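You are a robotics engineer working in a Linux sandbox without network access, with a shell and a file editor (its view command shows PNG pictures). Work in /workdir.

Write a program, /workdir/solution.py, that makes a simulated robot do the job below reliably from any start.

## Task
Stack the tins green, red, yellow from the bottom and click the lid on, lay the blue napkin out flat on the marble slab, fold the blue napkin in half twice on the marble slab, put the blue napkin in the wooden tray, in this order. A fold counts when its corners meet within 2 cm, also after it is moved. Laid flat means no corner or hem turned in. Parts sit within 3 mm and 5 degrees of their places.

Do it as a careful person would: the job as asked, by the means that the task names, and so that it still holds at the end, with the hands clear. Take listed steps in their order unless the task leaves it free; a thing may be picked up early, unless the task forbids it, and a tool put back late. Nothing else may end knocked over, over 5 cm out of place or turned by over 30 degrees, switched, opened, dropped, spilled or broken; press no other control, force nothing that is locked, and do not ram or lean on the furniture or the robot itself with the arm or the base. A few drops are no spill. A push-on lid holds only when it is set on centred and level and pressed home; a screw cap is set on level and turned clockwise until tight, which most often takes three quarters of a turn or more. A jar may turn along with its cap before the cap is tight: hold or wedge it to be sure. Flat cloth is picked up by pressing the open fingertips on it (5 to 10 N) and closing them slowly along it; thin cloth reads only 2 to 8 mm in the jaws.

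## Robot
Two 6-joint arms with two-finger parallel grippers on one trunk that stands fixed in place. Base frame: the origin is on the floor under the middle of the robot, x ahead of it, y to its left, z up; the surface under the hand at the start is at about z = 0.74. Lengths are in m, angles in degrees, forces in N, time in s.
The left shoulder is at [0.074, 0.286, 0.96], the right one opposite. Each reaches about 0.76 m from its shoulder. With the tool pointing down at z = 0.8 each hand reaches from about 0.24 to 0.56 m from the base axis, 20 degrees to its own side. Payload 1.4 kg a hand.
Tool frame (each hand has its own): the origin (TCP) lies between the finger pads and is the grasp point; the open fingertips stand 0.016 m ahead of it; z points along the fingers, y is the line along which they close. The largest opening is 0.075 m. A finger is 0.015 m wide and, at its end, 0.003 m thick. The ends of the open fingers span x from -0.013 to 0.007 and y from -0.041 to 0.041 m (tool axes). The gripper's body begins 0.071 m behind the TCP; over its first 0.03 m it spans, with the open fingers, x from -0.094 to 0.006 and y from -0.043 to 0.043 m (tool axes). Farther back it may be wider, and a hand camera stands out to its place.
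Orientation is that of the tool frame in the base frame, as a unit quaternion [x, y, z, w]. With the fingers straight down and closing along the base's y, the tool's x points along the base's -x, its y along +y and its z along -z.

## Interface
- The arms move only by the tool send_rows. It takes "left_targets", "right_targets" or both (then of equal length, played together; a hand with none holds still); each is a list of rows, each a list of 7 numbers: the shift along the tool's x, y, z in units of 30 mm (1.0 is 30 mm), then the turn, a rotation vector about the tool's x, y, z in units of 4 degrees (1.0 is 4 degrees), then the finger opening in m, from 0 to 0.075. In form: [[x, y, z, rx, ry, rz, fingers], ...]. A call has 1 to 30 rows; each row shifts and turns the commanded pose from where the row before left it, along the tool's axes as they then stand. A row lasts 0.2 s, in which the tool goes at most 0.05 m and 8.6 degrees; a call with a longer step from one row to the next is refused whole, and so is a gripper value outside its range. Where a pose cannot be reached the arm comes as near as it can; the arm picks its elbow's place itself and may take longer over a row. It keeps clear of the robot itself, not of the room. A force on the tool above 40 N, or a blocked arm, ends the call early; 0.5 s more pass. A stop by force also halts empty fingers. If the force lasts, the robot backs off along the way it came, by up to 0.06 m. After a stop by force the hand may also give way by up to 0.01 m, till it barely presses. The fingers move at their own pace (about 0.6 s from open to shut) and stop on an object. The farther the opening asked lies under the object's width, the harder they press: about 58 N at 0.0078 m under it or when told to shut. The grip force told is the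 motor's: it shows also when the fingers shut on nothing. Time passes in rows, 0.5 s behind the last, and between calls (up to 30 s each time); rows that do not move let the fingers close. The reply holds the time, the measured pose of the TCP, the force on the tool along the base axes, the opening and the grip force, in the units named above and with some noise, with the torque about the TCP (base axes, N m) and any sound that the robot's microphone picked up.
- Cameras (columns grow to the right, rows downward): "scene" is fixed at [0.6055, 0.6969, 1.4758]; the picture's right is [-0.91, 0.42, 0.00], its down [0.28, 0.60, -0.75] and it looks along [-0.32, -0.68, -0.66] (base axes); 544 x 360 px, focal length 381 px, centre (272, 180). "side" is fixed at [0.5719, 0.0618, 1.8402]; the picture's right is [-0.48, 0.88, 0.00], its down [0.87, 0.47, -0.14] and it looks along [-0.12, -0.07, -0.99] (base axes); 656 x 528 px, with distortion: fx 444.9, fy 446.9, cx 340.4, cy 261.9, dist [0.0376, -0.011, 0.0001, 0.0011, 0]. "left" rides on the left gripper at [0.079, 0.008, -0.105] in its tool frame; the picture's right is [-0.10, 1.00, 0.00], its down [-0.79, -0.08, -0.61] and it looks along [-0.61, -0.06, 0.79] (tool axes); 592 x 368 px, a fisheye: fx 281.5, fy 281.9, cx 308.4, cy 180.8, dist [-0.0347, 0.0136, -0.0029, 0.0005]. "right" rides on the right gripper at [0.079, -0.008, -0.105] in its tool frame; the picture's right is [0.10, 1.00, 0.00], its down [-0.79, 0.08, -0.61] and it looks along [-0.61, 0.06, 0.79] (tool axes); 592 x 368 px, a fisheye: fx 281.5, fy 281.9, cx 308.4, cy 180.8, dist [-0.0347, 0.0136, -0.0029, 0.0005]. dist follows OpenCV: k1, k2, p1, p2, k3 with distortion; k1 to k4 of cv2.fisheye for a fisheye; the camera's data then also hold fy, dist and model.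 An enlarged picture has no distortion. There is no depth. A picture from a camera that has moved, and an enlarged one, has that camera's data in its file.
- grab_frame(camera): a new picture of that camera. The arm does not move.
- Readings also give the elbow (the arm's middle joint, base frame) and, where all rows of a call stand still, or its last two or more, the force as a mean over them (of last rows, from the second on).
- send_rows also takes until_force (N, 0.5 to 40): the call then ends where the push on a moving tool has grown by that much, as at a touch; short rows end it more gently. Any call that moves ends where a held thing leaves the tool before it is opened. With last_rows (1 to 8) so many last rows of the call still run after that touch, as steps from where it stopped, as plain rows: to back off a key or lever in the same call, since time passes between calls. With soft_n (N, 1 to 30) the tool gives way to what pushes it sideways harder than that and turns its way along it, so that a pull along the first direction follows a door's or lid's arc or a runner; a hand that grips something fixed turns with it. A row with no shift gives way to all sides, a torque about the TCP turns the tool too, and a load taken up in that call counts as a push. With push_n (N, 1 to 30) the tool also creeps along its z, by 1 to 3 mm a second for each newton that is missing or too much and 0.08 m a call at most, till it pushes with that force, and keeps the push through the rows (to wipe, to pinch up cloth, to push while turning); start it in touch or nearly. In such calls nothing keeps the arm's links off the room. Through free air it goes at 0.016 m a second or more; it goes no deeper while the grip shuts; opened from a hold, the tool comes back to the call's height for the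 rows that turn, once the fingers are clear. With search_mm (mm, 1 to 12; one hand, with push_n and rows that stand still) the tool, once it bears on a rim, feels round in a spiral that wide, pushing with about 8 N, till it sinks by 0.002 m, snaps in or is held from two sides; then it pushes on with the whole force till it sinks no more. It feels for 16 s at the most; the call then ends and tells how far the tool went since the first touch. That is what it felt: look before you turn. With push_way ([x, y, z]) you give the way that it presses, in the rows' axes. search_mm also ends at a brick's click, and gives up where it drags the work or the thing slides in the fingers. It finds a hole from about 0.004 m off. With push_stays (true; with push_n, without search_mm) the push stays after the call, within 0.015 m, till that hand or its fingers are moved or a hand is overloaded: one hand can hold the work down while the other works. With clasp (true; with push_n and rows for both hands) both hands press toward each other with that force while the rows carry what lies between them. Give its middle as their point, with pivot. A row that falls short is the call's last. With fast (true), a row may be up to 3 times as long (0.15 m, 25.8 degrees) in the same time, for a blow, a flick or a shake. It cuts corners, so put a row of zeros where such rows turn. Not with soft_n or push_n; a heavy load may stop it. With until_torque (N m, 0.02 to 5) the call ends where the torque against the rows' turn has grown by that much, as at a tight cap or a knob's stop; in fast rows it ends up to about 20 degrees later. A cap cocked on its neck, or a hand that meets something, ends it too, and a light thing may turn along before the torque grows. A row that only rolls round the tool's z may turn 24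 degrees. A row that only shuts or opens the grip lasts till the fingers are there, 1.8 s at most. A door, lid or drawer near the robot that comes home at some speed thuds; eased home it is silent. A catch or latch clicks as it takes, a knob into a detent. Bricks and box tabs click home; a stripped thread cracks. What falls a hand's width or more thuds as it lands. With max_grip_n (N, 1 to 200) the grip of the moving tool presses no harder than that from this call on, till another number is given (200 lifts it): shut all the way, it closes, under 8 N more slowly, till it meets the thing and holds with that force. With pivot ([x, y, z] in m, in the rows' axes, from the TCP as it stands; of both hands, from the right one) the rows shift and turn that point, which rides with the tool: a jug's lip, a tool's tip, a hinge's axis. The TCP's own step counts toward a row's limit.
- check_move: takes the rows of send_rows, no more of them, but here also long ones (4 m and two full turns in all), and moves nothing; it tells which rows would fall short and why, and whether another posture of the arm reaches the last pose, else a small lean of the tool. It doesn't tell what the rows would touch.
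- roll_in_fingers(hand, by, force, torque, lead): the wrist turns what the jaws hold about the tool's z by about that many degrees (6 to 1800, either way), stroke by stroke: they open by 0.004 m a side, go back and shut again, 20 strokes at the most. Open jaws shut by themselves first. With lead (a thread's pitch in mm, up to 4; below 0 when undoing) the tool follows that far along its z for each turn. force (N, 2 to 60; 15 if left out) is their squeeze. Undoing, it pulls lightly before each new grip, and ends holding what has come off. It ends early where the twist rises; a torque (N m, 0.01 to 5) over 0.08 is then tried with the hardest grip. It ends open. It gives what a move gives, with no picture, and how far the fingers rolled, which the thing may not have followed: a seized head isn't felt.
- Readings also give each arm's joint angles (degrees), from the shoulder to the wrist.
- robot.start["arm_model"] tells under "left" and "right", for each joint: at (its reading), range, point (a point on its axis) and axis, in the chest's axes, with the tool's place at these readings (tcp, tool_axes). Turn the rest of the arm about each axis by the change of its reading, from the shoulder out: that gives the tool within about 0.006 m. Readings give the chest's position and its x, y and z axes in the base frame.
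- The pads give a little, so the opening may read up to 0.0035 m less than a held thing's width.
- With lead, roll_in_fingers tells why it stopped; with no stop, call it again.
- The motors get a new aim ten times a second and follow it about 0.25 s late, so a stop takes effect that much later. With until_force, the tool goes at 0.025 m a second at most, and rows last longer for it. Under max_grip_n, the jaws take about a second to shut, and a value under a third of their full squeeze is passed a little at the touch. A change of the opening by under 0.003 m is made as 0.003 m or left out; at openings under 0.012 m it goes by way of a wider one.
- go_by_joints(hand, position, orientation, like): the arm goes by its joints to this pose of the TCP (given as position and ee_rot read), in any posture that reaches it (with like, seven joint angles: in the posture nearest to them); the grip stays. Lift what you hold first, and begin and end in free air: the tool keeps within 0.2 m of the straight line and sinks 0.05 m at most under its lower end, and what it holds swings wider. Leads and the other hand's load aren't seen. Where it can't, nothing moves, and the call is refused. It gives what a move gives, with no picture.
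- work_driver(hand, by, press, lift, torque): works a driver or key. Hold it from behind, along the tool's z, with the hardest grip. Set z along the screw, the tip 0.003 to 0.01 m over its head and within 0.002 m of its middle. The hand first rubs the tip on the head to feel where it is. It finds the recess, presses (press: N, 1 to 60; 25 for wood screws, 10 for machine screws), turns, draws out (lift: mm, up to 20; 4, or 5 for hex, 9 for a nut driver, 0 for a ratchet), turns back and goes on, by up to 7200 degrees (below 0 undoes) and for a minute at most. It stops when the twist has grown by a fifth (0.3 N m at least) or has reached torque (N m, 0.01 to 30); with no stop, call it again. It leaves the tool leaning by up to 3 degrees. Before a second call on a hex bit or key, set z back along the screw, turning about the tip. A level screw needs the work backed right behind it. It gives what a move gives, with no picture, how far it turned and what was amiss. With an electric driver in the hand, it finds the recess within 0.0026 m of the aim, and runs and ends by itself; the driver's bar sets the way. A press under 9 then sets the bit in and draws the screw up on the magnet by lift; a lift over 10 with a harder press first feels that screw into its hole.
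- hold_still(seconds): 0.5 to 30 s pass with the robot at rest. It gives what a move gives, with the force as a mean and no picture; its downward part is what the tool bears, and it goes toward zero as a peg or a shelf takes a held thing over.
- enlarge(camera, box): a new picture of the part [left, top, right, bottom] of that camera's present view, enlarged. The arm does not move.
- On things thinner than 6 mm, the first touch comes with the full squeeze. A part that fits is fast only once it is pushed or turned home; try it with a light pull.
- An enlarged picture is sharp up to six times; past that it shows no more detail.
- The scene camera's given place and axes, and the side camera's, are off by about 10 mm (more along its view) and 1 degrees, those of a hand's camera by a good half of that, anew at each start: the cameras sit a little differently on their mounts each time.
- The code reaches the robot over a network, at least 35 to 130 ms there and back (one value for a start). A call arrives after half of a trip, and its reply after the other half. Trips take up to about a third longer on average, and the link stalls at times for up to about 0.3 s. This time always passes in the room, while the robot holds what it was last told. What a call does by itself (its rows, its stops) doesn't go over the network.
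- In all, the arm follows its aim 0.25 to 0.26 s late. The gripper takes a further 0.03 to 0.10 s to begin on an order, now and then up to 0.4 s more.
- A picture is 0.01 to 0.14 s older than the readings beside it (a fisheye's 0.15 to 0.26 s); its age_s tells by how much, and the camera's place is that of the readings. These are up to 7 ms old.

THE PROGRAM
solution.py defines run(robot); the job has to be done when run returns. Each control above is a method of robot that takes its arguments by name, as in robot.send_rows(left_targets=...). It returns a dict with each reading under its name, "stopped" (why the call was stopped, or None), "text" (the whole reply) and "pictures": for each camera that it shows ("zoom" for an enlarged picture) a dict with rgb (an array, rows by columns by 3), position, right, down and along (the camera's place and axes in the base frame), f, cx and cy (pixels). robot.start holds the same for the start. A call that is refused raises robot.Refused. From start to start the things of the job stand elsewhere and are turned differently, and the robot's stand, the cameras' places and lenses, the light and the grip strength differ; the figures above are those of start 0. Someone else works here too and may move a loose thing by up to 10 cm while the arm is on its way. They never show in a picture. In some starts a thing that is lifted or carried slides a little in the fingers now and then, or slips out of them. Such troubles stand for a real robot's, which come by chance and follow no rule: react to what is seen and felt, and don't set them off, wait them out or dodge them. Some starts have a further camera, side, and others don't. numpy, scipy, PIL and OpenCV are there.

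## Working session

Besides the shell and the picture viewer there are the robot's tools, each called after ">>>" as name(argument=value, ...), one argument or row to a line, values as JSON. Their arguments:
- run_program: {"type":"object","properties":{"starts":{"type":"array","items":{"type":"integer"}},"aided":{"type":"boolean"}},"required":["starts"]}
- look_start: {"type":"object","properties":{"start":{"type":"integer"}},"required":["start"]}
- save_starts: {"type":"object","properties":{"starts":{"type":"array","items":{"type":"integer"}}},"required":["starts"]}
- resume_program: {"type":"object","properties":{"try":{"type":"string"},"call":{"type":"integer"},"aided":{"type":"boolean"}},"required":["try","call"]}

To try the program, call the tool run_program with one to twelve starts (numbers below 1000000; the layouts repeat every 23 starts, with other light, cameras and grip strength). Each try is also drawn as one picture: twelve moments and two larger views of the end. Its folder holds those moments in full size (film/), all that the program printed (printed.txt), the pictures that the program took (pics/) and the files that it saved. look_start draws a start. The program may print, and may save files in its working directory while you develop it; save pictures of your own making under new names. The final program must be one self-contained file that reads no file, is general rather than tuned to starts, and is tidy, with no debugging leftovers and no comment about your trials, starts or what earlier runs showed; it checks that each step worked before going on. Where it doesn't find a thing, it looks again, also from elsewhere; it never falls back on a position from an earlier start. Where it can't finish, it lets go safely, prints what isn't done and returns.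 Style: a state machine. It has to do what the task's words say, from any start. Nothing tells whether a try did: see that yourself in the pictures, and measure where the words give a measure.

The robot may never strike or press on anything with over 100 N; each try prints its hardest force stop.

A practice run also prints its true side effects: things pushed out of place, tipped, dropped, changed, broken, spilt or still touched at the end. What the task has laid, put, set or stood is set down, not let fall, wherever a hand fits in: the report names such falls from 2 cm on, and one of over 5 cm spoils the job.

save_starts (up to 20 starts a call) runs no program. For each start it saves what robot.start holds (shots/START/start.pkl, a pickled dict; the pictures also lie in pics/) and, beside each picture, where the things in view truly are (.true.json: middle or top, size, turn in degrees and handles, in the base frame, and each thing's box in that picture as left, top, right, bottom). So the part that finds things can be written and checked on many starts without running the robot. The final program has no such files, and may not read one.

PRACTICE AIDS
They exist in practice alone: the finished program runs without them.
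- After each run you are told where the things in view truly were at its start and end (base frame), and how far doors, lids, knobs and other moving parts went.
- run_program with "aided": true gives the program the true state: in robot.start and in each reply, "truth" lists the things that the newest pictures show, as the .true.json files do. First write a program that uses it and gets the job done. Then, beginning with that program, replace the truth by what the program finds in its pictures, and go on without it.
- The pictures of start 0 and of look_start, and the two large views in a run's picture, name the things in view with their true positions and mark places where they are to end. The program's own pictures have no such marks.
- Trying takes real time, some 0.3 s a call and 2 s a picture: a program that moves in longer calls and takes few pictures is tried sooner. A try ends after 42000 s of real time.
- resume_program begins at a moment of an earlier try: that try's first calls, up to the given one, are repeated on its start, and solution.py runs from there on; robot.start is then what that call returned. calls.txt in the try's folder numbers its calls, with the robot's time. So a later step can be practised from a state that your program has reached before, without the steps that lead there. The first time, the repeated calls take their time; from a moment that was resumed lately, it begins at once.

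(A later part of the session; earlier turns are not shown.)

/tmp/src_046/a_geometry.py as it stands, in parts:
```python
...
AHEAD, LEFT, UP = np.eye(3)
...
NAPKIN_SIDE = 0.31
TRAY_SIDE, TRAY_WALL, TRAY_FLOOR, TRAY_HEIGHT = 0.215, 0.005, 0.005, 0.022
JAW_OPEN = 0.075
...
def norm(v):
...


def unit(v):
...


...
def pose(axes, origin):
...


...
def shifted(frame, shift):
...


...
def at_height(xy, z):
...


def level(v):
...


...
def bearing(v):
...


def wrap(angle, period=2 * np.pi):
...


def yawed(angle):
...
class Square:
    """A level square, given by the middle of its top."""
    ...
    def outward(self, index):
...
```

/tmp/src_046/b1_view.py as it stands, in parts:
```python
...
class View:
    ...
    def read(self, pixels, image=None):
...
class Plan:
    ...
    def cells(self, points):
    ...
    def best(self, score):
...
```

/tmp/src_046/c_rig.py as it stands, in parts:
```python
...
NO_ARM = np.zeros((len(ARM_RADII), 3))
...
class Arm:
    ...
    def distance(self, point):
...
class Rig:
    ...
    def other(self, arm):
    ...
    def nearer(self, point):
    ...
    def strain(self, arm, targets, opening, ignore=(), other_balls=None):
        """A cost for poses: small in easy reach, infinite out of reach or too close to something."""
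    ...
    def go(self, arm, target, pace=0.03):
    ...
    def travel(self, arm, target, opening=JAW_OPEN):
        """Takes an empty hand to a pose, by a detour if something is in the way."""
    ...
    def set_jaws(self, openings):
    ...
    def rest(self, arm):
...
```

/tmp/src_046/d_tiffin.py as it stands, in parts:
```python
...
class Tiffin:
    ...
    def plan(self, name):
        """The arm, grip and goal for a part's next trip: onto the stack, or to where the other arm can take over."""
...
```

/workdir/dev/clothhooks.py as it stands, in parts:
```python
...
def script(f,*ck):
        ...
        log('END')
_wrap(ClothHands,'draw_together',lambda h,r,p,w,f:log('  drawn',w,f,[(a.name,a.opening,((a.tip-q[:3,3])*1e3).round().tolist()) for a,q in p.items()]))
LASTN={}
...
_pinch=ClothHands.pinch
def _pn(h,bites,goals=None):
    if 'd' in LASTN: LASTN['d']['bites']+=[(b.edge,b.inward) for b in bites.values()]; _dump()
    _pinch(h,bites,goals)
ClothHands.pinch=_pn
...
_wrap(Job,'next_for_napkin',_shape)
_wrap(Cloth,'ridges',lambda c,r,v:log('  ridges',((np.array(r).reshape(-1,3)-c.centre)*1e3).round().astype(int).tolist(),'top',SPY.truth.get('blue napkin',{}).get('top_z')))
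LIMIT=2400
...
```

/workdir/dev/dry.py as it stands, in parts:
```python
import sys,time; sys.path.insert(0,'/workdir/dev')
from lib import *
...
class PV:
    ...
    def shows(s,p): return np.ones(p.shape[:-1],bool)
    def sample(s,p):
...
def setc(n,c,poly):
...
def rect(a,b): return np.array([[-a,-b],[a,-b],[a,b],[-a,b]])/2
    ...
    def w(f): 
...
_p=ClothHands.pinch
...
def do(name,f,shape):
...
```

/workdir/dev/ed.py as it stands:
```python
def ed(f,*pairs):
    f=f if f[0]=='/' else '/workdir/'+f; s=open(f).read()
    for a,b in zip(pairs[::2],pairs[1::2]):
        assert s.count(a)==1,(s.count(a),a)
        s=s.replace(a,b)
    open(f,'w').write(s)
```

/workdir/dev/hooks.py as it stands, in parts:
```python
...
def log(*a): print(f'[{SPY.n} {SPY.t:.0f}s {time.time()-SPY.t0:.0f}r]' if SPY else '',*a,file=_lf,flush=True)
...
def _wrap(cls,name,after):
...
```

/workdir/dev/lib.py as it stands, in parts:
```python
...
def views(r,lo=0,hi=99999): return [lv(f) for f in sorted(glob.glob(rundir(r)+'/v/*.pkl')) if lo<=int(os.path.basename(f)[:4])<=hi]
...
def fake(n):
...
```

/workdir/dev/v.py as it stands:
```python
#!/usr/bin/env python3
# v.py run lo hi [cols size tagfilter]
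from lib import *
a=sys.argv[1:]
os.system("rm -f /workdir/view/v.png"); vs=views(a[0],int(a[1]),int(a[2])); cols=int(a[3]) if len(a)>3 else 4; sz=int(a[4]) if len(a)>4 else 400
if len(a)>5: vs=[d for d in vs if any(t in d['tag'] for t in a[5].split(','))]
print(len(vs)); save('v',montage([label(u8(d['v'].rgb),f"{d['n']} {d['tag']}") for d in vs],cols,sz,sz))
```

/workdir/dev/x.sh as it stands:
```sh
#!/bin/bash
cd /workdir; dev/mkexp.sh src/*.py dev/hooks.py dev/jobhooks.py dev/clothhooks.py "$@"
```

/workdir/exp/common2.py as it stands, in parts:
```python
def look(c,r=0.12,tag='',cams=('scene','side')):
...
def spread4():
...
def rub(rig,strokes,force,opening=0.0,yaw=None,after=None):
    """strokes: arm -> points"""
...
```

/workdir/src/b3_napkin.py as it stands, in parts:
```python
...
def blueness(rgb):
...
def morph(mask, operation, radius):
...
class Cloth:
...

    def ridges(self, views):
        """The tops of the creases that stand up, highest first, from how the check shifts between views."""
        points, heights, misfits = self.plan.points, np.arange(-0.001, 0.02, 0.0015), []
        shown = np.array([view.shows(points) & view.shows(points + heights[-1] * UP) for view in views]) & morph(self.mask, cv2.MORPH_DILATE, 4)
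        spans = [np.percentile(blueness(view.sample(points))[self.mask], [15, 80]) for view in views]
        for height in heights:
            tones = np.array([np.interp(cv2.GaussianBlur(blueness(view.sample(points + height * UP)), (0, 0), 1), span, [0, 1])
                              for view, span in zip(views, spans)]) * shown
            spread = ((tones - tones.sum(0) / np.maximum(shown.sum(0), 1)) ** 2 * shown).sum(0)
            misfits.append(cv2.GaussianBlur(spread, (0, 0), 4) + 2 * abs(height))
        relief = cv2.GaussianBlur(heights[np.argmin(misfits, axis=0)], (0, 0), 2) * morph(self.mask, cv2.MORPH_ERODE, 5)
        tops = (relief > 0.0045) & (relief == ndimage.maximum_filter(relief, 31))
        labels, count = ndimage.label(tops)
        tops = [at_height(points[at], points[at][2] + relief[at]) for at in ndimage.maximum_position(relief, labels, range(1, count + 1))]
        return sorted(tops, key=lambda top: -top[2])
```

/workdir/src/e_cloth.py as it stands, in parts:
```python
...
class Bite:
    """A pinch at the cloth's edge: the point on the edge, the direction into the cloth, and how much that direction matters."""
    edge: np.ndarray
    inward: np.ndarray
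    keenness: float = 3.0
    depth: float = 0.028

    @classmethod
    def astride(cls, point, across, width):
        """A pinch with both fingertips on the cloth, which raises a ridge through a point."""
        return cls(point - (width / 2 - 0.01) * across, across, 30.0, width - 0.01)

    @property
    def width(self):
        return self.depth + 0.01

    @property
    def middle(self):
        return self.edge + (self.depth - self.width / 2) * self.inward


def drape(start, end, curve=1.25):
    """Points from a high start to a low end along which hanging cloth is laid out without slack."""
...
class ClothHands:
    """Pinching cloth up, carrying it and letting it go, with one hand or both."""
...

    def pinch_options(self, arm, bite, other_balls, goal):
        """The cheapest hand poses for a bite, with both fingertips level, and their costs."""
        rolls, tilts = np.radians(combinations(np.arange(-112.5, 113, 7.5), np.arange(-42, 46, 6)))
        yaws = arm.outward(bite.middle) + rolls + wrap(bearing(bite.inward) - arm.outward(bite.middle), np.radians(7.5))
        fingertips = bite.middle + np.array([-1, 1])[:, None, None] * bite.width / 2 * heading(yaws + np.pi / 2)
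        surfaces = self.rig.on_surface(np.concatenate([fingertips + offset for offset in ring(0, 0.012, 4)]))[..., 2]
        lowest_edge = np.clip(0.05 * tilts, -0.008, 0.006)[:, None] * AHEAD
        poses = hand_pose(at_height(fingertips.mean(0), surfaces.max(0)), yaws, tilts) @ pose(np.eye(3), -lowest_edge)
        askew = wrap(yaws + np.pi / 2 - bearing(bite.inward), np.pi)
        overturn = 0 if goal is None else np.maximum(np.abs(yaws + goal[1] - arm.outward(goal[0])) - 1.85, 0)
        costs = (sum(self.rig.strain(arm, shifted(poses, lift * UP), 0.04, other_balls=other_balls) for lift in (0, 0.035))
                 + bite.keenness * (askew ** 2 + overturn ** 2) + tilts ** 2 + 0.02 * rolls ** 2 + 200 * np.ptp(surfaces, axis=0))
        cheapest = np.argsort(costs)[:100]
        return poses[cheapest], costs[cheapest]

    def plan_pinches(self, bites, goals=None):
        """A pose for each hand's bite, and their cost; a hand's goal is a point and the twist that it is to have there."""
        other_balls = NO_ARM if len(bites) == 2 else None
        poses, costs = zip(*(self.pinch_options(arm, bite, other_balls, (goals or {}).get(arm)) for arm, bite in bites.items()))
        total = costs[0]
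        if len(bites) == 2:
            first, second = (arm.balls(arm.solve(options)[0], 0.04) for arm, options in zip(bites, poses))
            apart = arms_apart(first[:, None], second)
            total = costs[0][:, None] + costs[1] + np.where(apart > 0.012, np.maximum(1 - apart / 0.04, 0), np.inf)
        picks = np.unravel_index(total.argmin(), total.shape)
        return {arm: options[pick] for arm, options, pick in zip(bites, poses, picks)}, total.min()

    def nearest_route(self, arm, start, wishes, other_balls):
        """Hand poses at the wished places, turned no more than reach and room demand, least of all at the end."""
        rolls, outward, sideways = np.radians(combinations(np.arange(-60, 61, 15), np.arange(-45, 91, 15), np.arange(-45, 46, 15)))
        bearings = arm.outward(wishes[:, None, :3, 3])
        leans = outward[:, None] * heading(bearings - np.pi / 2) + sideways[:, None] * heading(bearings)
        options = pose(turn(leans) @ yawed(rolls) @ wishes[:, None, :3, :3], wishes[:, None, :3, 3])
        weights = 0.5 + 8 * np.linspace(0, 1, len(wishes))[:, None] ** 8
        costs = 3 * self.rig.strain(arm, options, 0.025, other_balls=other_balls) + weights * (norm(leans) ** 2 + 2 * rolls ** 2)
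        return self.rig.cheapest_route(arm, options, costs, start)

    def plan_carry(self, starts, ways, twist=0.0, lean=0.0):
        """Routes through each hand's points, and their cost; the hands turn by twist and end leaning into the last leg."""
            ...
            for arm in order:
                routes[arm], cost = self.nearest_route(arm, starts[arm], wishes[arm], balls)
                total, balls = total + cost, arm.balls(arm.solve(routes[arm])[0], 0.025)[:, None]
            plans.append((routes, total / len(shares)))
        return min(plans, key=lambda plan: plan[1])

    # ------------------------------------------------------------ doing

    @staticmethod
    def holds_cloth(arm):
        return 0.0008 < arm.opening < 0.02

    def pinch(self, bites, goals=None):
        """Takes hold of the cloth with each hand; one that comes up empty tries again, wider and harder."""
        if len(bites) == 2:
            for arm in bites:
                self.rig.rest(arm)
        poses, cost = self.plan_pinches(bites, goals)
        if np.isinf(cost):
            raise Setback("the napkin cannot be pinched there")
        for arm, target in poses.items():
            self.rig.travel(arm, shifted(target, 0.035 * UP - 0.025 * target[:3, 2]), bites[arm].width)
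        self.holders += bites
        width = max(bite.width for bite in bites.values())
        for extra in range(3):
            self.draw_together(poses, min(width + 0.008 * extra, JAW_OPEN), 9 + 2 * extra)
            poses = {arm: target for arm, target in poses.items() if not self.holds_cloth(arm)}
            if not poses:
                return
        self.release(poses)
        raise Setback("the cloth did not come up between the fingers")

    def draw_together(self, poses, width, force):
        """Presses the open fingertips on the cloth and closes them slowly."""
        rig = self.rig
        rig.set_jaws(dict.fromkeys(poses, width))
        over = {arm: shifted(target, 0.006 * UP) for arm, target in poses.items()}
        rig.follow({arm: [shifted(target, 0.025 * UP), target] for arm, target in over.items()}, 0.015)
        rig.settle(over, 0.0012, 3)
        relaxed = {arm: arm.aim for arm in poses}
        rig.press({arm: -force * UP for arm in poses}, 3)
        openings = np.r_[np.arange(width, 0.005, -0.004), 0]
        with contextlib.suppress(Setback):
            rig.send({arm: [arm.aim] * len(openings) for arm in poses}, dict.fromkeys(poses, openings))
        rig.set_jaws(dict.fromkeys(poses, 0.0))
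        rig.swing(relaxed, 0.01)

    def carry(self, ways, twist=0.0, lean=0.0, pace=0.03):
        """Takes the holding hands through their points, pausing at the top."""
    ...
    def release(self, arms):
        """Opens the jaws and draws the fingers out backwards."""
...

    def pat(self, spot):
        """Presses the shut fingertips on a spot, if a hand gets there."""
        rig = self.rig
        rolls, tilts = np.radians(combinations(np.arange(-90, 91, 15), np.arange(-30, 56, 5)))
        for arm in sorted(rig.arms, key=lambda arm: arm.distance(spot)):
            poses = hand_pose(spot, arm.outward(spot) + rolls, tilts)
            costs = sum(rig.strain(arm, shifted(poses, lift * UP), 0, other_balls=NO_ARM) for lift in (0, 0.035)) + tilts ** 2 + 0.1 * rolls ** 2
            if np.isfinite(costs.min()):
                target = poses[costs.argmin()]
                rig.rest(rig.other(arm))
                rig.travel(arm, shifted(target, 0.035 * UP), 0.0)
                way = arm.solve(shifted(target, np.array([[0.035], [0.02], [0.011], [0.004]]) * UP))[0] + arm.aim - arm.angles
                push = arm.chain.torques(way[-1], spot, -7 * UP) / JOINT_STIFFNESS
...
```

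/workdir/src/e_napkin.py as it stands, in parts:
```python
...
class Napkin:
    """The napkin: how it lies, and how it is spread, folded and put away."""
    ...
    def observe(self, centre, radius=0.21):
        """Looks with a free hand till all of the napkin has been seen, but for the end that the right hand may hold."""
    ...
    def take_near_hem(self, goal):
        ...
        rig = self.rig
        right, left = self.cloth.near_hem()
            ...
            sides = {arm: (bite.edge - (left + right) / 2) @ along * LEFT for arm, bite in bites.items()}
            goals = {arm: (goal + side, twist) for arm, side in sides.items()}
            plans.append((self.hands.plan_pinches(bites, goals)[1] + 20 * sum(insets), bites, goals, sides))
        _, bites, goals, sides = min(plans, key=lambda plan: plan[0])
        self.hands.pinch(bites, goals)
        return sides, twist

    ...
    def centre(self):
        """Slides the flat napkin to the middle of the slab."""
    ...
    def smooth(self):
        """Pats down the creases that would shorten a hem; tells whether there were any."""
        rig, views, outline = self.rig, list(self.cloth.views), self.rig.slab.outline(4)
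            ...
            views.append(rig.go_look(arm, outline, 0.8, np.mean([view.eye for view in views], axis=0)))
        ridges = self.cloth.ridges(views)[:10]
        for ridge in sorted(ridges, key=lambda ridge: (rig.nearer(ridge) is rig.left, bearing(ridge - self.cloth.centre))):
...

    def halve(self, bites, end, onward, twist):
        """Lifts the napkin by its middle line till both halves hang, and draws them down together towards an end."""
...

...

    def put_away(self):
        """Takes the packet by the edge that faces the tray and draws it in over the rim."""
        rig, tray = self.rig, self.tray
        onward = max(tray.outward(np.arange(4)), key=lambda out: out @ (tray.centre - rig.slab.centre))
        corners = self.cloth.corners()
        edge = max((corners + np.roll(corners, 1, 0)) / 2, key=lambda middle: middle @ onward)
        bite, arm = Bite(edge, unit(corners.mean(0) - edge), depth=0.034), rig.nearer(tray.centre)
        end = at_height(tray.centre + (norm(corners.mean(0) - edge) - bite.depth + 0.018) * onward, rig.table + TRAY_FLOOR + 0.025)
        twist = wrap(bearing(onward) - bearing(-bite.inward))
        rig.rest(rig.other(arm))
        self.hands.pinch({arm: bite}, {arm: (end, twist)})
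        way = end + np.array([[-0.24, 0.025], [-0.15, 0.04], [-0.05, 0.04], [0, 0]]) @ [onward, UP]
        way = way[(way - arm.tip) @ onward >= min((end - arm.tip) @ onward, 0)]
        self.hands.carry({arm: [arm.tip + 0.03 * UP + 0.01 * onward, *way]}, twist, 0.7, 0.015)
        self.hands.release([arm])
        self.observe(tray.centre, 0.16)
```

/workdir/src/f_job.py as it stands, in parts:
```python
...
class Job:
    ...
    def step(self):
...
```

View /workdir/view/v.png

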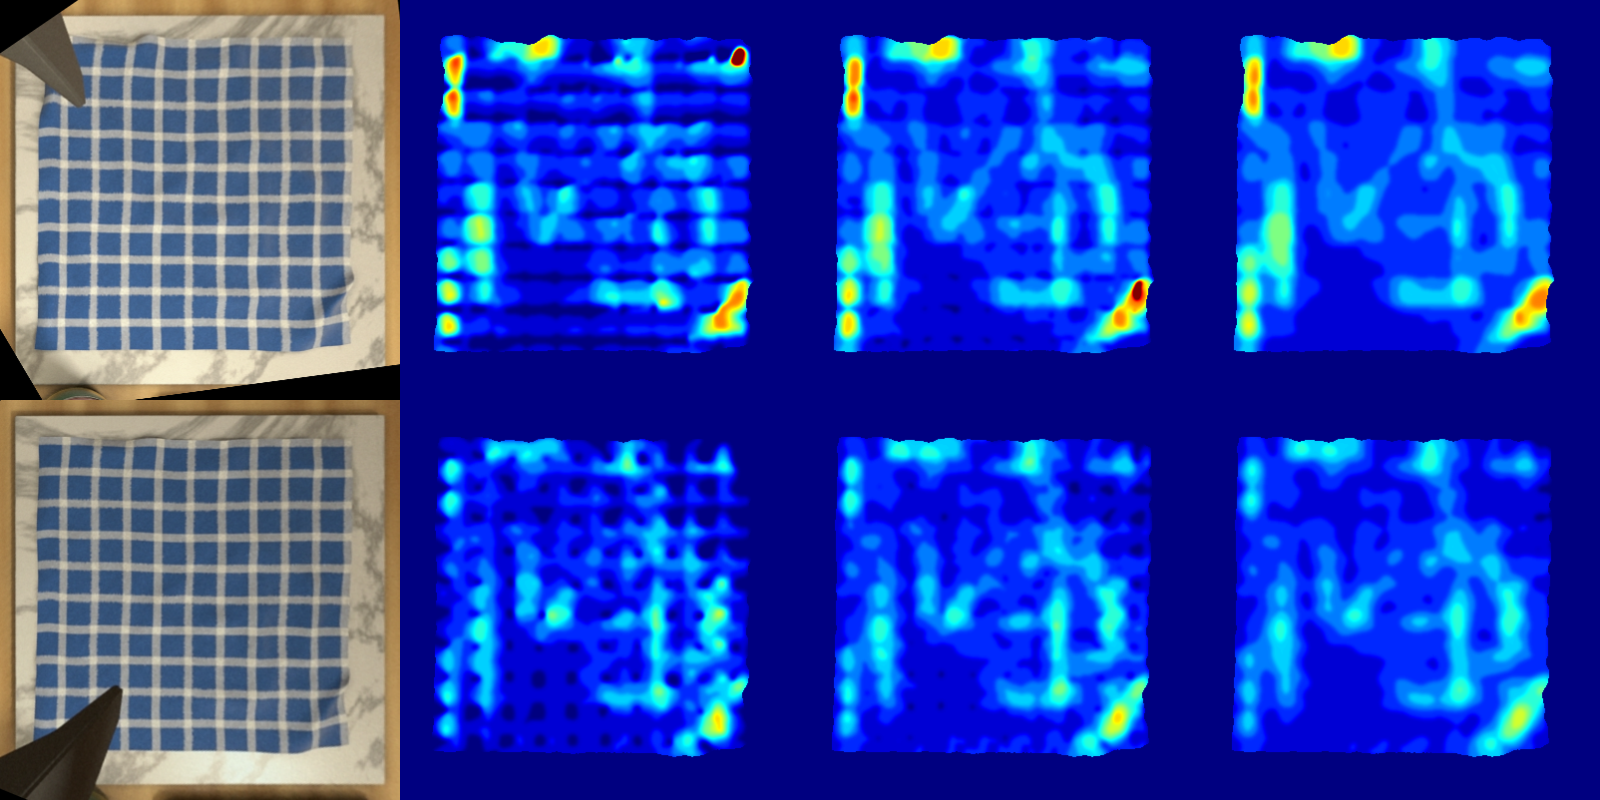

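```bash
cd /workdir && cat > /tmp/e2.py <<'EOF'
import sys; sys.path.insert(0,'/workdir/dev')
from ed import ed
s=open('/workdir/src/b3_napkin.py').read()
s=s[:s.index('    def ridges')]+'''    def relief(self, views):
        """How high the cloth stands on the plan, from how its check shifts between views."""
        points, heights, misfits = self.plan.points, np.arange(-0.001, 0.02, 0.001), []
        shown = np.array([view.shows(points) & view.shows(points + heights[-1] * UP) for view in views])
        for height in heights:
            tones = np.array([blueness(view.sample(points + height * UP)) for view in views])
            tones = (ndimage.gaussian_filter(tones, (0, 1, 1)) - ndimage.gaussian_filter(tones, (0, 4, 4))) * shown
            tones /= np.array([tone[seen & self.mask].std() for tone, seen in zip(tones, shown)])[:, None, None]
            spread = ((tones - tones.sum(0) / np.maximum(shown.sum(0), 1)) ** 2 * shown).sum(0)
            misfits.append(cv2.GaussianBlur(spread, (0, 0), 5) + 10 * abs(height))
        return cv2.GaussianBlur(heights[np.argmin(misfits, axis=0)], (0, 0), 2)

    def creases(self, views):
        """The tops of the creases that stand up, highest first."""
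        relief, tops = self.relief(views) * morph(self.mask, cv2.MORPH_ERODE, 9), []
        while relief.max() > 0.006:
            tops.append(self.plan.best(relief))
            relief[norm(self.plan.points - tops[-1]) < 0.035] = 0
        return tops
'''
open('/workdir/src/b3_napkin.py','w').write(s)
s=open('/workdir/src/e_cloth.py').read()
s=s[:s.index('    def pat(')]+'''    def iron(self, spot, along):
        """Presses the fingertips on both sides of a crease and parts them, if a hand gets there."""
        rig, bite = self.rig, Bite.astride(spot, along, 0.028, 3.0)
        for arm in sorted(rig.arms, key=lambda arm: arm.distance(spot)):
            poses, costs = self.pinch_options(arm, bite, NO_ARM)
            if np.isfinite(costs[0]):
                rig.rest(rig.other(arm))
                rig.travel(arm, shifted(poses[0], 0.035 * UP), bite.width)
                self.rub({arm: poses[0]}, bite.width + np.arange(6) * 0.004, 7)
                return rig.go(arm, shifted(poses[0], 0.035 * UP), 0.015)
'''
open('/workdir/src/e_cloth.py','w').write(s)
ed('src/e_cloth.py','def astride(cls, point, across, width):','def astride(cls, point, across, width, keenness=30.0):','across, 30.0, width - 0.01)','across, keenness, width - 0.01)',
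'''    def pinch_options(self, arm, bite, other_balls, goal):
''','''    def pinch_options(self, arm, bite, other_balls):
''',
'''        overturn = 0 if goal is None else np.maximum(np.abs(yaws + goal[1] - arm.outward(goal[0])) - 1.85, 0)
''','',
'''bite.keenness * (askew ** 2 + overturn ** 2) + tilts''','''bite.keenness * askew ** 2 + bite.later(poses, yaws) + tilts''',
'''    depth: float = 0.028
''','''    depth: float = 0.028
    later: callable = lambda poses, yaws: 0
''',
'''def plan_pinches(self, bites, goals=None):
        """A pose for each hand's bite, and their cost; a hand's goal is a point and the twist that it is to have there."""''','''def plan_pinches(self, bites):
        """A pose for each hand's bite, and their cost."""''',
', other_balls, (goals or {}).get(arm))',', other_balls)',
'def pinch(self, bites, goals=None):','def pinch(self, bites):','self.plan_pinches(bites, goals)','self.plan_pinches(bites)',
'''            self.draw_together(poses, min(width + 0.008 * extra, JAW_OPEN), 9 + 2 * extra)''','''            self.rub(poses, np.r_[np.arange(min(width + 0.008 * extra, JAW_OPEN), 0.005, -0.004), 0], 9 + 2 * extra)''',
'''    def draw_together(self, poses, width, force):
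        """Presses the open fingertips on the cloth and closes them slowly."""''','''    def rub(self, poses, openings, force):
        """Presses the fingertips on the cloth and takes the jaws slowly through some openings."""''',
'''        rig.set_jaws(dict.fromkeys(poses, width))
''','''        rig.set_jaws(dict.fromkeys(poses, openings[0]))
''','''        openings = np.r_[np.arange(width, 0.005, -0.004), 0]
''','','rig.set_jaws(dict.fromkeys(poses, 0.0))','rig.set_jaws(dict.fromkeys(poses, openings[-1]))',
'''    def nearest_route(''','''    @staticmethod
    def overturn(arm, goal, twist):
        """The cost of pinching so that the wrist is overturned once it has made a twist on its way to a goal."""
        return lambda poses, yaws: 3 * np.maximum(np.abs(yaws + twist - arm.outward(goal)) - 1.85, 0) ** 2

    def stiff_carry(self, arm, way, twist):
        """The cost of pinching so that the hand cannot keep its attitude, but for a twist, along a way."""
        return lambda poses, yaws: np.minimum(self.rig.strain(arm, pose(yawed(twist) @ poses[:, :3, :3], way[:, None]), 0.025), 2).sum(0)

    def nearest_route(''')
s=open('/workdir/src/e_napkin.py').read()
s=s[:s.index('    def put_away')]+'''    def put_away(self):
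        """Takes the packet by the edge that faces the tray and draws it in over the rim."""
        rig, tray = self.rig, self.tray
        arm, corners = rig.nearer(tray.centre), self.cloth.corners()
        onward = max(tray.outward(np.arange(4)), key=lambda out: out @ (tray.centre - rig.slab.centre))
        edge = max((corners + np.roll(corners, 1, 0)) / 2, key=lambda middle: middle @ onward)
        spoke = edge - corners.mean(0)
        twist = wrap(bearing(onward) - bearing(spoke))
        end = at_height(tray.centre + (norm(spoke) - 0.02) * onward, rig.table + TRAY_FLOOR + 0.02)
        way = end + np.array([[-0.24, 0.035], [-0.19, 0.07], [-0.14, 0.085], [-0.09, 0.075], [-0.045, 0.04], [0, 0]]) @ [onward, UP]
        way = way[(way - edge) @ onward >= min((end - edge) @ onward, 0)]
        rig.rest(rig.other(arm))
        self.hands.pinch({arm: Bite(edge, -unit(spoke), depth=0.034, later=self.hands.stiff_carry(arm, way, twist))})
        self.hands.carry({arm: [arm.tip + 0.03 * UP + 0.01 * onward, *way]}, twist, 0.0, 0.015)
        self.hands.release([arm])
        self.observe(tray.centre, 0.16)
'''
a=s.index('        ridges = self.cloth.ridges'); b=s.index('    def halve(')
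s=s[:a]+'''        creases, corners = self.cloth.creases(views)[:8], self.cloth.corners()
        hems, middles = np.roll(corners, 1, 0) - corners, (np.roll(corners, 1, 0) + corners) / 2
        for crease in sorted(creases, key=lambda crease: crease[1]):
            self.hands.iron(crease, unit(hems[norm(middles - crease).argmin()]))
        if creases:
            self.observe(rig.slab.centre, 0.23)
        return bool(creases)

'''+s[b:]
open('/workdir/src/e_napkin.py','w').write(s)
ed('src/e_napkin.py','''            goals = {arm: (goal + side, twist) for arm, side in sides.items()}
            plans.append((self.hands.plan_pinches(bites, goals)[1] + 20 * sum(insets), bites, goals, sides))
        _, bites, goals, sides = min(plans, key=lambda plan: plan[0])
        self.hands.pinch(bites, goals)
''','''            for arm, side in sides.items():
                bites[arm].later = self.hands.overturn(arm, goal + side, twist)
            plans.append((self.hands.plan_pinches(bites)[1] + 20 * sum(insets), bites, sides))
        _, bites, sides = min(plans, key=lambda plan: plan[0])
        self.hands.pinch(bites)
''','Pats down the creases','Irons out the creases')
ed('dev/clothhooks.py',"_wrap(Cloth,'ridges'","_wrap(Cloth,'creases'","""_wrap(ClothHands,'draw_together',lambda h,r,p,w,f:log('  drawn',w,f,""","""_wrap(ClothHands,'rub',lambda h,r,p,w,f:log('  drawn',w[[0,-1]],f,""",
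"def _pn(h,bites,goals=None):","def _pn(h,bites):","_pinch(h,bites,goals)","_pinch(h,bites)")
EOF
python3 /tmp/e2.py; cat > exp/g3.py <<'EOF'
_wrap(ClothHands,'iron',lambda h,r,*a:spread4() if rig_truth(h.rig) else 0)
def rig_truth(rig): return True
def f(job,rig,hands):
    job.state='find_napkin'
    while job.state in ('find_napkin','smooth','centre'):
        s=job.state; job.step()
        if s!='find_napkin': look(job.napkin.cloth.centre,0.2 if s=='smooth' else 0.14,s,('scene',)); spread4()
script(f,'040_start7',350,350)
EOF
dev/x.sh exp/common2.py exp/g3.py; python3 -c "import solution"; cat dev/dry.py
```

```text
import sys,time; sys.path.insert(0,'/workdir/dev')
from lib import *
import lib
def send(s,tracks,jaws=None):
    for a,t in tracks.items():
        P=a.chain.forward(np.array([a.aim,*t])); w,an=gap(P[:-1],P[1:])
        if w.max()>0.049 or an.max()>8.5: print('STEP',w.max().round(3),an.max().round(1),end=' ')
        a.aim=a.angles=t[-1]; a.jaw=np.ravel((jaws or {}).get(a,a.jaw))[-1]; a.opening=max(a.jaw,0.002)
Rig.send=send
class PV:
    glare=225
    def __init__(s,poly): s.poly=np.array(poly)
    def shows(s,p): return np.ones(p.shape[:-1],bool)
    def sample(s,p):
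        m=np.ones(p.shape[:-1],bool)
        for a,b in zip(s.poly,np.roll(s.poly,-1,0)): m&=(p-a)@np.cross(UP,b-a)>0
        st=(((p@yawed(bearing(s.poly[-1]-s.poly[-2])))[...,:2]%0.0344)<0.008).any(-1)
        return np.where((m&~st)[...,None],np.float32([50,80,130]),np.where(m[...,None],np.float32([150,150,150]),np.float32([175,130,70])))
def setc(n,c,poly):
    pl=Plan(c,0.33,0.001); pl.points=n.rig.on_surface(pl.points); n.cloth=Cloth(pl,[PV(c+level(poly))])
def rect(a,b): return np.array([[-a,-b],[a,-b],[a,b],[-a,b]])/2
SH=[None]
Napkin.observe=lambda n,c,r=0: setc(n,c,SH[0])
Napkin.drift=lambda n,a,c,e: np.zeros(3)
for name in ('plan_carry',):
    def w(f): 
        def g(*a,**k): r=f(*a,**k); print(f'c{r[1]:.1f}',end=' '); return r
        return g
    setattr(ClothHands,name,w(getattr(ClothHands,name)))
_p=ClothHands.pinch
def pinch(h,b,g=None): print(f'p{h.plan_pinches(b,g)[1]:.1f}',end=' '); _p(h,b,g)
ClothHands.pinch=pinch
def do(name,f,shape):
    SH[0]=shape; t=time.time(); print('|',name,end=' ')
    try: f()
    except Setback as e: print('SETBACK',e,end=' ')
if __name__=='__main__':
  for s in map(int,sys.argv[1:]):
    rig,T=fake(s); n=Napkin(rig); print(s,rig.slab.centre[:2].round(2),end=' ')
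    setc(n,at_height(T['blue napkin']['centre'],0.74),rect(0.16,0.11))
    do('draw',n.draw_out,[[0,-0.25],[0.07,0.03],[0.0,0.11],[-0.07,0.03]])
    do('stretch',n.stretch,[[0.1,-0.22],[0.1,0.14],[0.025,0.21],[-0.153,-0.042]])
    do('flat',n.lay_flat,rect(0.31,0.31)); print(n.is_flat(),end='')
    for sg in (1,-1):
        setc(n,rig.slab.centre,sg*np.array([[-.155,-.155],[.155,-.155],[.155,.1],[.1,.155],[-.155,.155]])); do('scr',n.scrape,rect(0.31,0.31))
    setc(n,n.home,rect(.31,.31)); do('f1',n.fold_once,rect(0.155,0.31)); do('f2',n.fold_twice,rect(0.155,0.155)); n.tray=Square(at_height(T.get('wooden tray',dict(centre=rig.slab.centre+[0.15,0.32,0]))['centre'],0.762),0.05,TRAY_SIDE); do('put',n.put_away,rect(0.155,0.155)); print(flush=True)
```

>>> resume_program(
  try="040_start7",
  call=350,
  aided=true,
)

```text
start 7: the program ran to its end; ended at 659 s after 110 calls; force stops 0; side effects: none; picture: runs/050_start7/film.png
truly, at the start (base frame, m): green tiffin tin middle [0.336, 0.523, 0.763], turned 39.0 degrees; red tiffin tin middle [0.386, 0.044, 0.763], turned -122.0 degrees; yellow tiffin tin middle [0.346, 0.654, 0.763], turned -77.0 degrees; tiffin lid middle [0.442, -0.085, 0.754], turned 172.0 degrees; blue napkin middle [0.638, 0.003, 0.763], its own corners [[0.634, 0.024, 0.741], [0.712, -0.054, 0.741], [0.673, 0.046, 0.741], [0.528, 0.056, 0.742]], 17% lying open; marble slab top [0.46, 0.29, 0.75], turned -90.0 degrees; lunch tray top [0.53, 0.602, 0.745], turned -90.0 degrees; wooden tray middle [0.53, 0.602, 0.751], turned -90.0 degrees
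truly, at the end (base frame, m): green tiffin tin middle [0.336, 0.522, 0.763], turned 40.0 degrees; red tiffin tin middle [0.335, 0.523, 0.803], turned -49.0 degrees; yellow tiffin tin middle [0.335, 0.523, 0.843], turned -78.0 degrees; tiffin lid middle [0.335, 0.523, 0.874], turned -117.0 degrees; blue napkin middle [0.448, 0.293, 0.751], its own corners [[0.604, 0.134, 0.751], [0.293, 0.14, 0.751], [0.291, 0.443, 0.751], [0.605, 0.446, 0.751]], 97% lying open; marble slab top [0.46, 0.29, 0.75], turned -90.0 degrees; lunch tray top [0.53, 0.602, 0.745], turned -90.0 degrees; wooden tray middle [0.53, 0.602, 0.751], turned -90.0 degrees
```

```bash
cd /workdir; grep -v "seen\|STATE\|NAP  " runs/050_start7/log.txt | cut -c1-200 | tail -34; cd dev; python3 v.py 050_start7 326 620 2 600 scene
```

```text
12:15:29
[356 502s 5r]   SHAPE find_napkin -> smooth sides [311, 311, 314, 313] cg [1, 7, 6, 2] eg 4 true [310, 311, 315, 305] [443, 434] 0.96
[363 515s 18r]   ridges [[145, 94, 0], [126, 124, 0], [-141, -97, 0], [-139, -132, 0], [-51, -146, 0], [-146, 130, 0], [-145, 95, 0], [-114, 37, 0]] top 0.761
[372 533s 42r]   drawn [0.028 0.048] 7 [('left', 0.0476, [-2.0, 1.0, 5.0])]
[373 534s 44r] SPREAD4 [309.0, 443.0, 305.0, 311.0, 433.0, 315.0]
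[381 546s 64r]   drawn [0.028 0.048] 7 [('left', 0.0478, [-1.0, -1.0, 5.0])]
[382 547s 66r] SPREAD4 [311.0, 443.0, 305.0, 308.0, 433.0, 315.0]
[391 561s 101r]   drawn [0.028 0.048] 7 [('left', 0.0484, [-3.0, 1.0, 5.0])]
[392 562s 103r] SPREAD4 [312.0, 443.0, 305.0, 307.0, 434.0, 315.0]
[401 572s 121r]   drawn [0.028 0.048] 7 [('left', 0.0481, [-1.0, -0.0, 5.0])]
[402 573s 122r] SPREAD4 [311.0, 444.0, 305.0, 311.0, 434.0, 314.0]
[412 585s 140r]   drawn [0.028 0.048] 7 [('left', 0.0484, [-1.0, 1.0, 4.0])]
[413 587s 142r] SPREAD4 [311.0, 444.0, 311.0, 311.0, 436.0, 311.0]
[421 602s 172r]   drawn [0.028 0.048] 7 [('left', 0.0481, [-3.0, -0.0, 5.0])]
[422 603s 173r] SPREAD4 [311.0, 446.0, 309.0, 314.0, 436.0, 313.0]
[432 615s 191r]   drawn [0.028 0.048] 7 [('left', 0.0476, [-1.0, -1.0, 4.0])]
[433 616s 193r] SPREAD4 [312.0, 447.0, 313.0, 314.0, 439.0, 314.0]
[443 628s 210r]   drawn [0.028 0.048] 7 [('left', 0.0476, [-2.0, 1.0, 5.0])]
[444 630s 211r] SPREAD4 [311.0, 440.0, 312.0, 303.0, 437.0, 314.0]
[450 642s 219r]   SHAPE smooth -> smooth sides [314, 317, 314, 309] cg [4, 7, 5, 5] eg 3 true [311, 303, 314, 312] [440, 437] 0.97
[452 642s 220r] NAP smooth [[604, 134, 751], [293, 140, 751], [291, 443, 751], [605, 446, 751]] open 0.97 top 0.756 jaws []
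[452 642s 220r] SPREAD4 [311.0, 440.0, 312.0, 303.0, 437.0, 314.0]
[459 655s 230r]   ridges [] top 0.756
[460 655s 231r] NAP smooth [[604, 134, 751], [293, 140, 751], [291, 443, 751], [605, 446, 751]] open 0.97 top 0.756 jaws []
[460 655s 231r] SPREAD4 [311.0, 440.0, 312.0, 303.0, 437.0, 314.0]
[460 655s 231r] END
2
```

View /workdir/view/v.png

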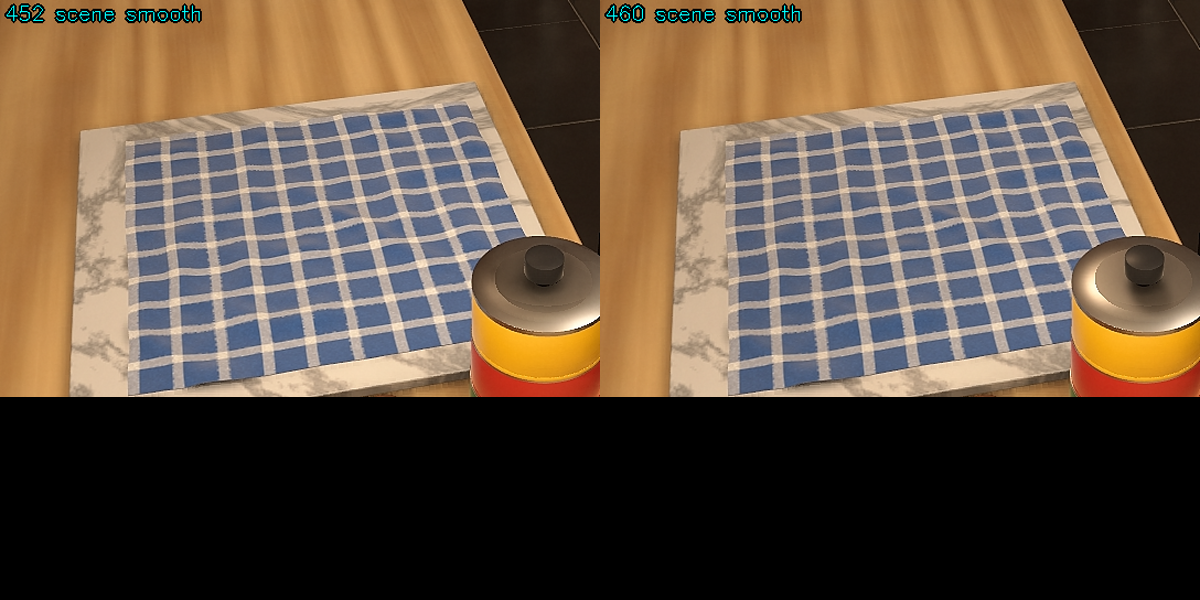

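```bash
cd /workdir && cat > /tmp/e3.py <<'EOF'
import sys; sys.path.insert(0,'/workdir/dev')
from ed import ed
s=open('/workdir/src/b3_napkin.py').read()
s=s[:s.index('    def creases')]+'''    def creases(self, views):
        """The creases that stand up, highest first: each one's top, the direction of the nearest hem, and the slack along that."""
        relief, corners, creases = self.relief(views), self.corners(), []
        hems, middles = unit(np.roll(corners, 1, 0) - corners), (np.roll(corners, 1, 0) + corners) / 2
        left_over = relief * morph(self.mask, cv2.MORPH_ERODE, 9)
        while left_over.max() > 0.0065:
            top = self.plan.best(left_over)
            along, middle = (part[norm(middles - top).argmin()] for part in (hems, middles))
            spot = top + (np.clip((top - middle) @ along, -0.12, 0.12) - (top - middle) @ along) * along
            flanks = ndimage.map_coordinates(relief, self.plan.cells(spot + np.outer([-0.02, 0.02], along)).T[::-1], order=1)
            creases.append((spot, along, np.clip(2.5 * (left_over.max() - flanks.max()), 0, 0.025)))
            left_over[norm(self.plan.points - top) < 0.035] = 0
        return creases
'''
open('/workdir/src/b3_napkin.py','w').write(s)
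ed('src/e_cloth.py','def iron(self, spot, along):','def iron(self, spot, along, slack):','bite.width + np.arange(6) * 0.004, 7)','bite.width + np.arange(0, slack + 0.001, 0.004), 7)')
ed('src/e_napkin.py','''        creases, corners = self.cloth.creases(views)[:8], self.cloth.corners()
        hems, middles = np.roll(corners, 1, 0) - corners, (np.roll(corners, 1, 0) + corners) / 2
        for crease in sorted(creases, key=lambda crease: crease[1]):
            self.hands.iron(crease, unit(hems[norm(middles - crease).argmin()]))
''','''        creases = self.cloth.creases(views)[:8]
        for crease in sorted(creases, key=lambda crease: crease[0][1]):
            self.hands.iron(*crease)
''')
s=open('/workdir/src/e_napkin.py').read()
a=s.index('    def halve('); b=s.index('    def put_away')
s=s[:a]+'''    @staticmethod
    def halving_ways(bites, end, onward, twist):
        """Ways that lift the napkin by its middle line till both halves hang, and draw them down together towards an end."""
        middle = np.mean([bite.middle for bite in bites.values()], axis=0)
        lift = ((NAPKIN_SIDE - max(bite.width for bite in bites.values())) / 2 + 0.035) * UP
        way = drape(end - 0.23 * onward + lift, end + 0.018 * UP, 1.5)
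        return {arm: [bite.middle + lift - 0.005 * UP, *way + 1.025 * yawed(twist) @ (bite.middle - middle)] for arm, bite in bites.items()}

    def fold_once(self):
        """Folds the napkin with both hands, as near to its sides as there is room, the fold towards the robot."""
        rig, hands, end = self.rig, self.hands, self.home - 0.1 * AHEAD
        near_right, far_right, far_left, near_left = self.cloth.corners()
        right, left = (near_right + far_right) / 2, (near_left + far_left) / 2
        along = unit(left - right)
        twist, plans = np.pi / 2 - bearing(along), []
        for inset, shift in itertools.product((0.022, 0.036, 0.05), (0, -0.02, 0.02)):
            bites = {arm: Bite.astride(point, np.cross(along, UP), 0.044)
                     for arm, point in ((rig.left, left - inset * along), (rig.right, right + inset * along))}
            ways = self.halving_ways(bites, end + shift * LEFT, -AHEAD, twist)
            poses, cost = hands.plan_pinches(bites)
            plans.append((cost + hands.plan_carry(poses, ways, twist, 0.9)[1] + 50 * inset + 10 * abs(shift), bites, ways))
            print(inset,shift,round(cost,1),round(plans[-1][0],1),end='; ')
        _, bites, ways = min(plans, key=lambda plan: plan[0])
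        hands.pinch(bites)
        hands.carry(ways, twist, 0.9, 0.015)
        hands.release(bites)
        self.observe(end + 0.06 * AHEAD, 0.2)

    def fold_twice(self):
        """Folds the doubled napkin with one hand, the fold towards the tray; only a wide pinch takes up both layers."""
        rig, hands = self.rig, self.hands
        near_right, far_right, far_left, near_left = corners = self.cloth.corners()
        along, arm = unit(near_left + far_left - near_right - far_right), rig.nearer(corners.mean(0))
        onward, twist = LEFT, np.pi / 2 - bearing(along)
        bites, end = {arm: Bite.astride(corners.mean(0), along, 0.072)}, rig.slab.centre + 0.08 * onward
        rig.rest(rig.other(arm))
        hands.pinch(bites)
        hands.carry(self.halving_ways(bites, end, onward, twist), twist, 0.9, 0.015)
        hands.release(bites)
        self.observe(end - 0.04 * onward, 0.15)

'''+s[b:]
open('/workdir/src/e_napkin.py','w').write(s)
ed('dev/clothhooks.py',"((np.array(r).reshape(-1,3)-c.centre)*1e3).round().astype(int).tolist()","[[*((q[0]-c.centre)[:2]*1e3).round().astype(int).tolist(),round(q[2]*1e3)] for q in r]")
ed('dev/dry.py',"def pinch(h,b,g=None): print(f'p{h.plan_pinches(b,g)[1]:.1f}',end=' '); _p(h,b,g)","def pinch(h,b): print(f'p{h.plan_pinches(b)[1]:.1f}',end=' '); _p(h,b)")
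EOF
python3 /tmp/e3.py; cat > dev/dry2.py <<'EOF'
from dry import *
import traceback
ClothHands.plan_carry=ClothHands.plan_carry.__closure__[0].cell_contents
def desc(p): return f"{np.degrees(bearing(-level(p[:3, 0]))):.0f}/{np.degrees(np.arcsin(-p[2,0])):.0f}/{np.degrees(np.arcsin(p[2,1])):.0f}"
_c=ClothHands.carry
def carry(h,ways,twist=0,lean=0,pace=0.03):
    r,c=h.plan_carry({a:a.pose for a in ways},ways,twist,lean)
    for a in r: print(f'\n    c{c:.1f}',a.name,*[desc(p) for p in [a.pose,*r[a][::-2][::-1]]],end=' ')
    _c(h,ways,twist,lean,pace)
ClothHands.carry=carry
for s in map(int,sys.argv[2:]):
    rig,T=fake(s); n=Napkin(rig); print(s,rig.slab.centre[:2].round(2),end=' ')
    if '1' in sys.argv[1]: setc(n,n.home,rect(.31,.31)); do('f1',n.fold_once,rect(0.155,0.31))
    if '2' in sys.argv[1]: setc(n,n.home-0.04*AHEAD,rect(.155,.31)); do('f2',n.fold_twice,rect(0.155,0.155))
    n.tray=Square(at_height(T.get('wooden tray',dict(centre=rig.slab.centre+[0.15,0.32,0]))['centre'],0.762),0.05,TRAY_SIDE)
    if '3' in sys.argv[1]: setc(n,rig.slab.centre+0.04*LEFT,rect(.155,.155)); do('put',n.put_away,rect(0.155,0.155))
    print(flush=True)
EOF
cd dev; time (python3 dry2.py 1 7 17 9 > /tmp/a.txt & python3 dry2.py 1 0 11 16 >/tmp/b.txt; wait); cat /tmp/a.txt /tmp/b.txt
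```

```text
7 [0.46 0.29] | f1 0.022 0 0.9 5.2; 0.022 -0.02 0.9 5.1; 0.022 0.02 0.9 5.7; 0.036 0 1.2 5.8; 0.036 -0.02 1.2 5.6; 0.036 0.02 1.2 6.4; 0.05 0 1.7 6.8; 0.05 -0.02 1.7 6.6; 0.05 0.02 1.7 7.2; p0.9 
    c2.8 left 90/-0/0 90/-0/-1 90/-0/-3 90/3/-22 90/3/-28 90/3/-35 92/18/-38 88/29/-26 100/28/-29 
    c2.8 right 82/36/0 109/45/-12 111/45/-14 129/46/-31 118/50/-31 123/49/-36 114/42/-36 110/31/-39 111/19/-43 
17 [ 0.51 -0.11] | f1 0.022 0 0.2 4.2; 0.022 -0.02 0.2 4.3; 0.022 0.02 0.2 4.5; 0.036 0 0.2 5.0; 0.036 -0.02 0.2 5.0; 0.036 0.02 0.2 5.4; 0.05 0 0.2 5.7; 0.05 -0.02 0.2 5.8; 0.05 0.02 0.2 6.1; p0.2 
    c3.0 left -90/18/-0 -96/12/21 -96/12/24 -102/14/41 -103/12/46 -105/12/54 -103/7/49 -101/-6/33 -88/2/41 
    c3.0 right 90/-0/0 90/-0/-1 90/-0/-3 91/3/-37 91/3/-43 91/3/-50 90/2/-44 90/-0/-39 90/-2/-37 
9 [ 0.36 -0.06] | f1 0.022 0 0.1 3.6; 0.022 -0.02 0.1 3.7; 0.022 0.02 0.1 3.9; 0.036 0 0.1 4.5; 0.036 -0.02 0.1 4.5; 0.036 0.02 0.1 4.7; 0.05 0 0.2 5.3; 0.05 -0.02 0.2 5.4; 0.05 0.02 0.2 5.5; p0.1 
    c2.4 right 90/6/0 90/6/-1 90/6/-3 91/6/-7 91/6/-13 92/6/-20 93/5/-29 93/-0/-25 92/6/-18 
    c2.4 left -90/6/-0 -90/6/1 -90/6/3 -93/13/20 -94/12/26 -94/13/33 -93/5/29 -108/-1/26 -114/-15/10 
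0 [ 0.46 -0.06] | f1 0.022 0 0.1 3.4; 0.022 -0.02 0.1 3.6; 0.022 0.02 0.1 3.7; 0.036 0 0.1 4.3; 0.036 -0.02 0.1 4.4; 0.036 0.02 0.1 4.7; 0.05 0 0.1 5.1; 0.05 -0.02 0.1 5.1; 0.05 0.02 0.1 5.3; p0.1 
    c2.3 left -90/-0/-0 -90/-0/1 -105/-0/3 -91/6/21 -91/6/26 -76/10/31 -76/10/39 -91/-8/27 -91/-9/39 
    c2.3 right 90/6/0 90/6/-1 90/6/-3 93/9/-22 93/8/-28 94/8/-35 95/8/-43 94/5/-39 92/14/-32 
11 [0.36 0.24] | f1 0.022 0 0.1 4.4; 0.022 -0.02 0.1 4.2; 0.022 0.02 0.1 4.8; 0.036 0 0.1 4.9; 0.036 -0.02 0.1 4.7; 0.036 0.02 0.1 5.4; 0.05 0 0.2 5.6; 0.05 -0.02 0.2 5.5; 0.05 0.02 0.2 6.1; p0.1 
    c2.9 left 90/-0/0 90/-0/-1 90/-0/-3 90/-0/-7 90/-0/-13 90/-0/-20 90/-0/-29 88/11/-21 83/20/-13 
    c2.9 right 90/12/0 93/24/-10 94/23/-12 95/22/-18 81/24/-21 82/24/-27 83/23/-34 98/9/-39 93/13/-18 
16 [ 0.51 -0.01] | f1 0.022 0 0.1 4.1; 0.022 -0.02 0.1 4.1; 0.022 0.02 0.1 4.3; 0.036 0 0.1 4.7; 0.036 -0.02 0.1 4.8; 0.036 0.02 0.1 5.0; 0.05 0 0.1 5.5; 0.05 -0.02 0.1 5.7; 0.05 0.02 0.1 5.9; p0.1 
    c2.9 left -90/-0/-0 -91/5/15 -91/5/17 -92/9/36 -79/16/37 -79/16/43 -91/5/43 -91/-6/26 -76/-10/39 
    c2.9 right 90/6/0 92/11/-15 92/11/-17 96/13/-36 96/12/-41 97/12/-48 95/9/-43 94/5/-39 92/13/-31 
real	0m46.822s
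user	1m27.985s
sys	0m2.679s
```

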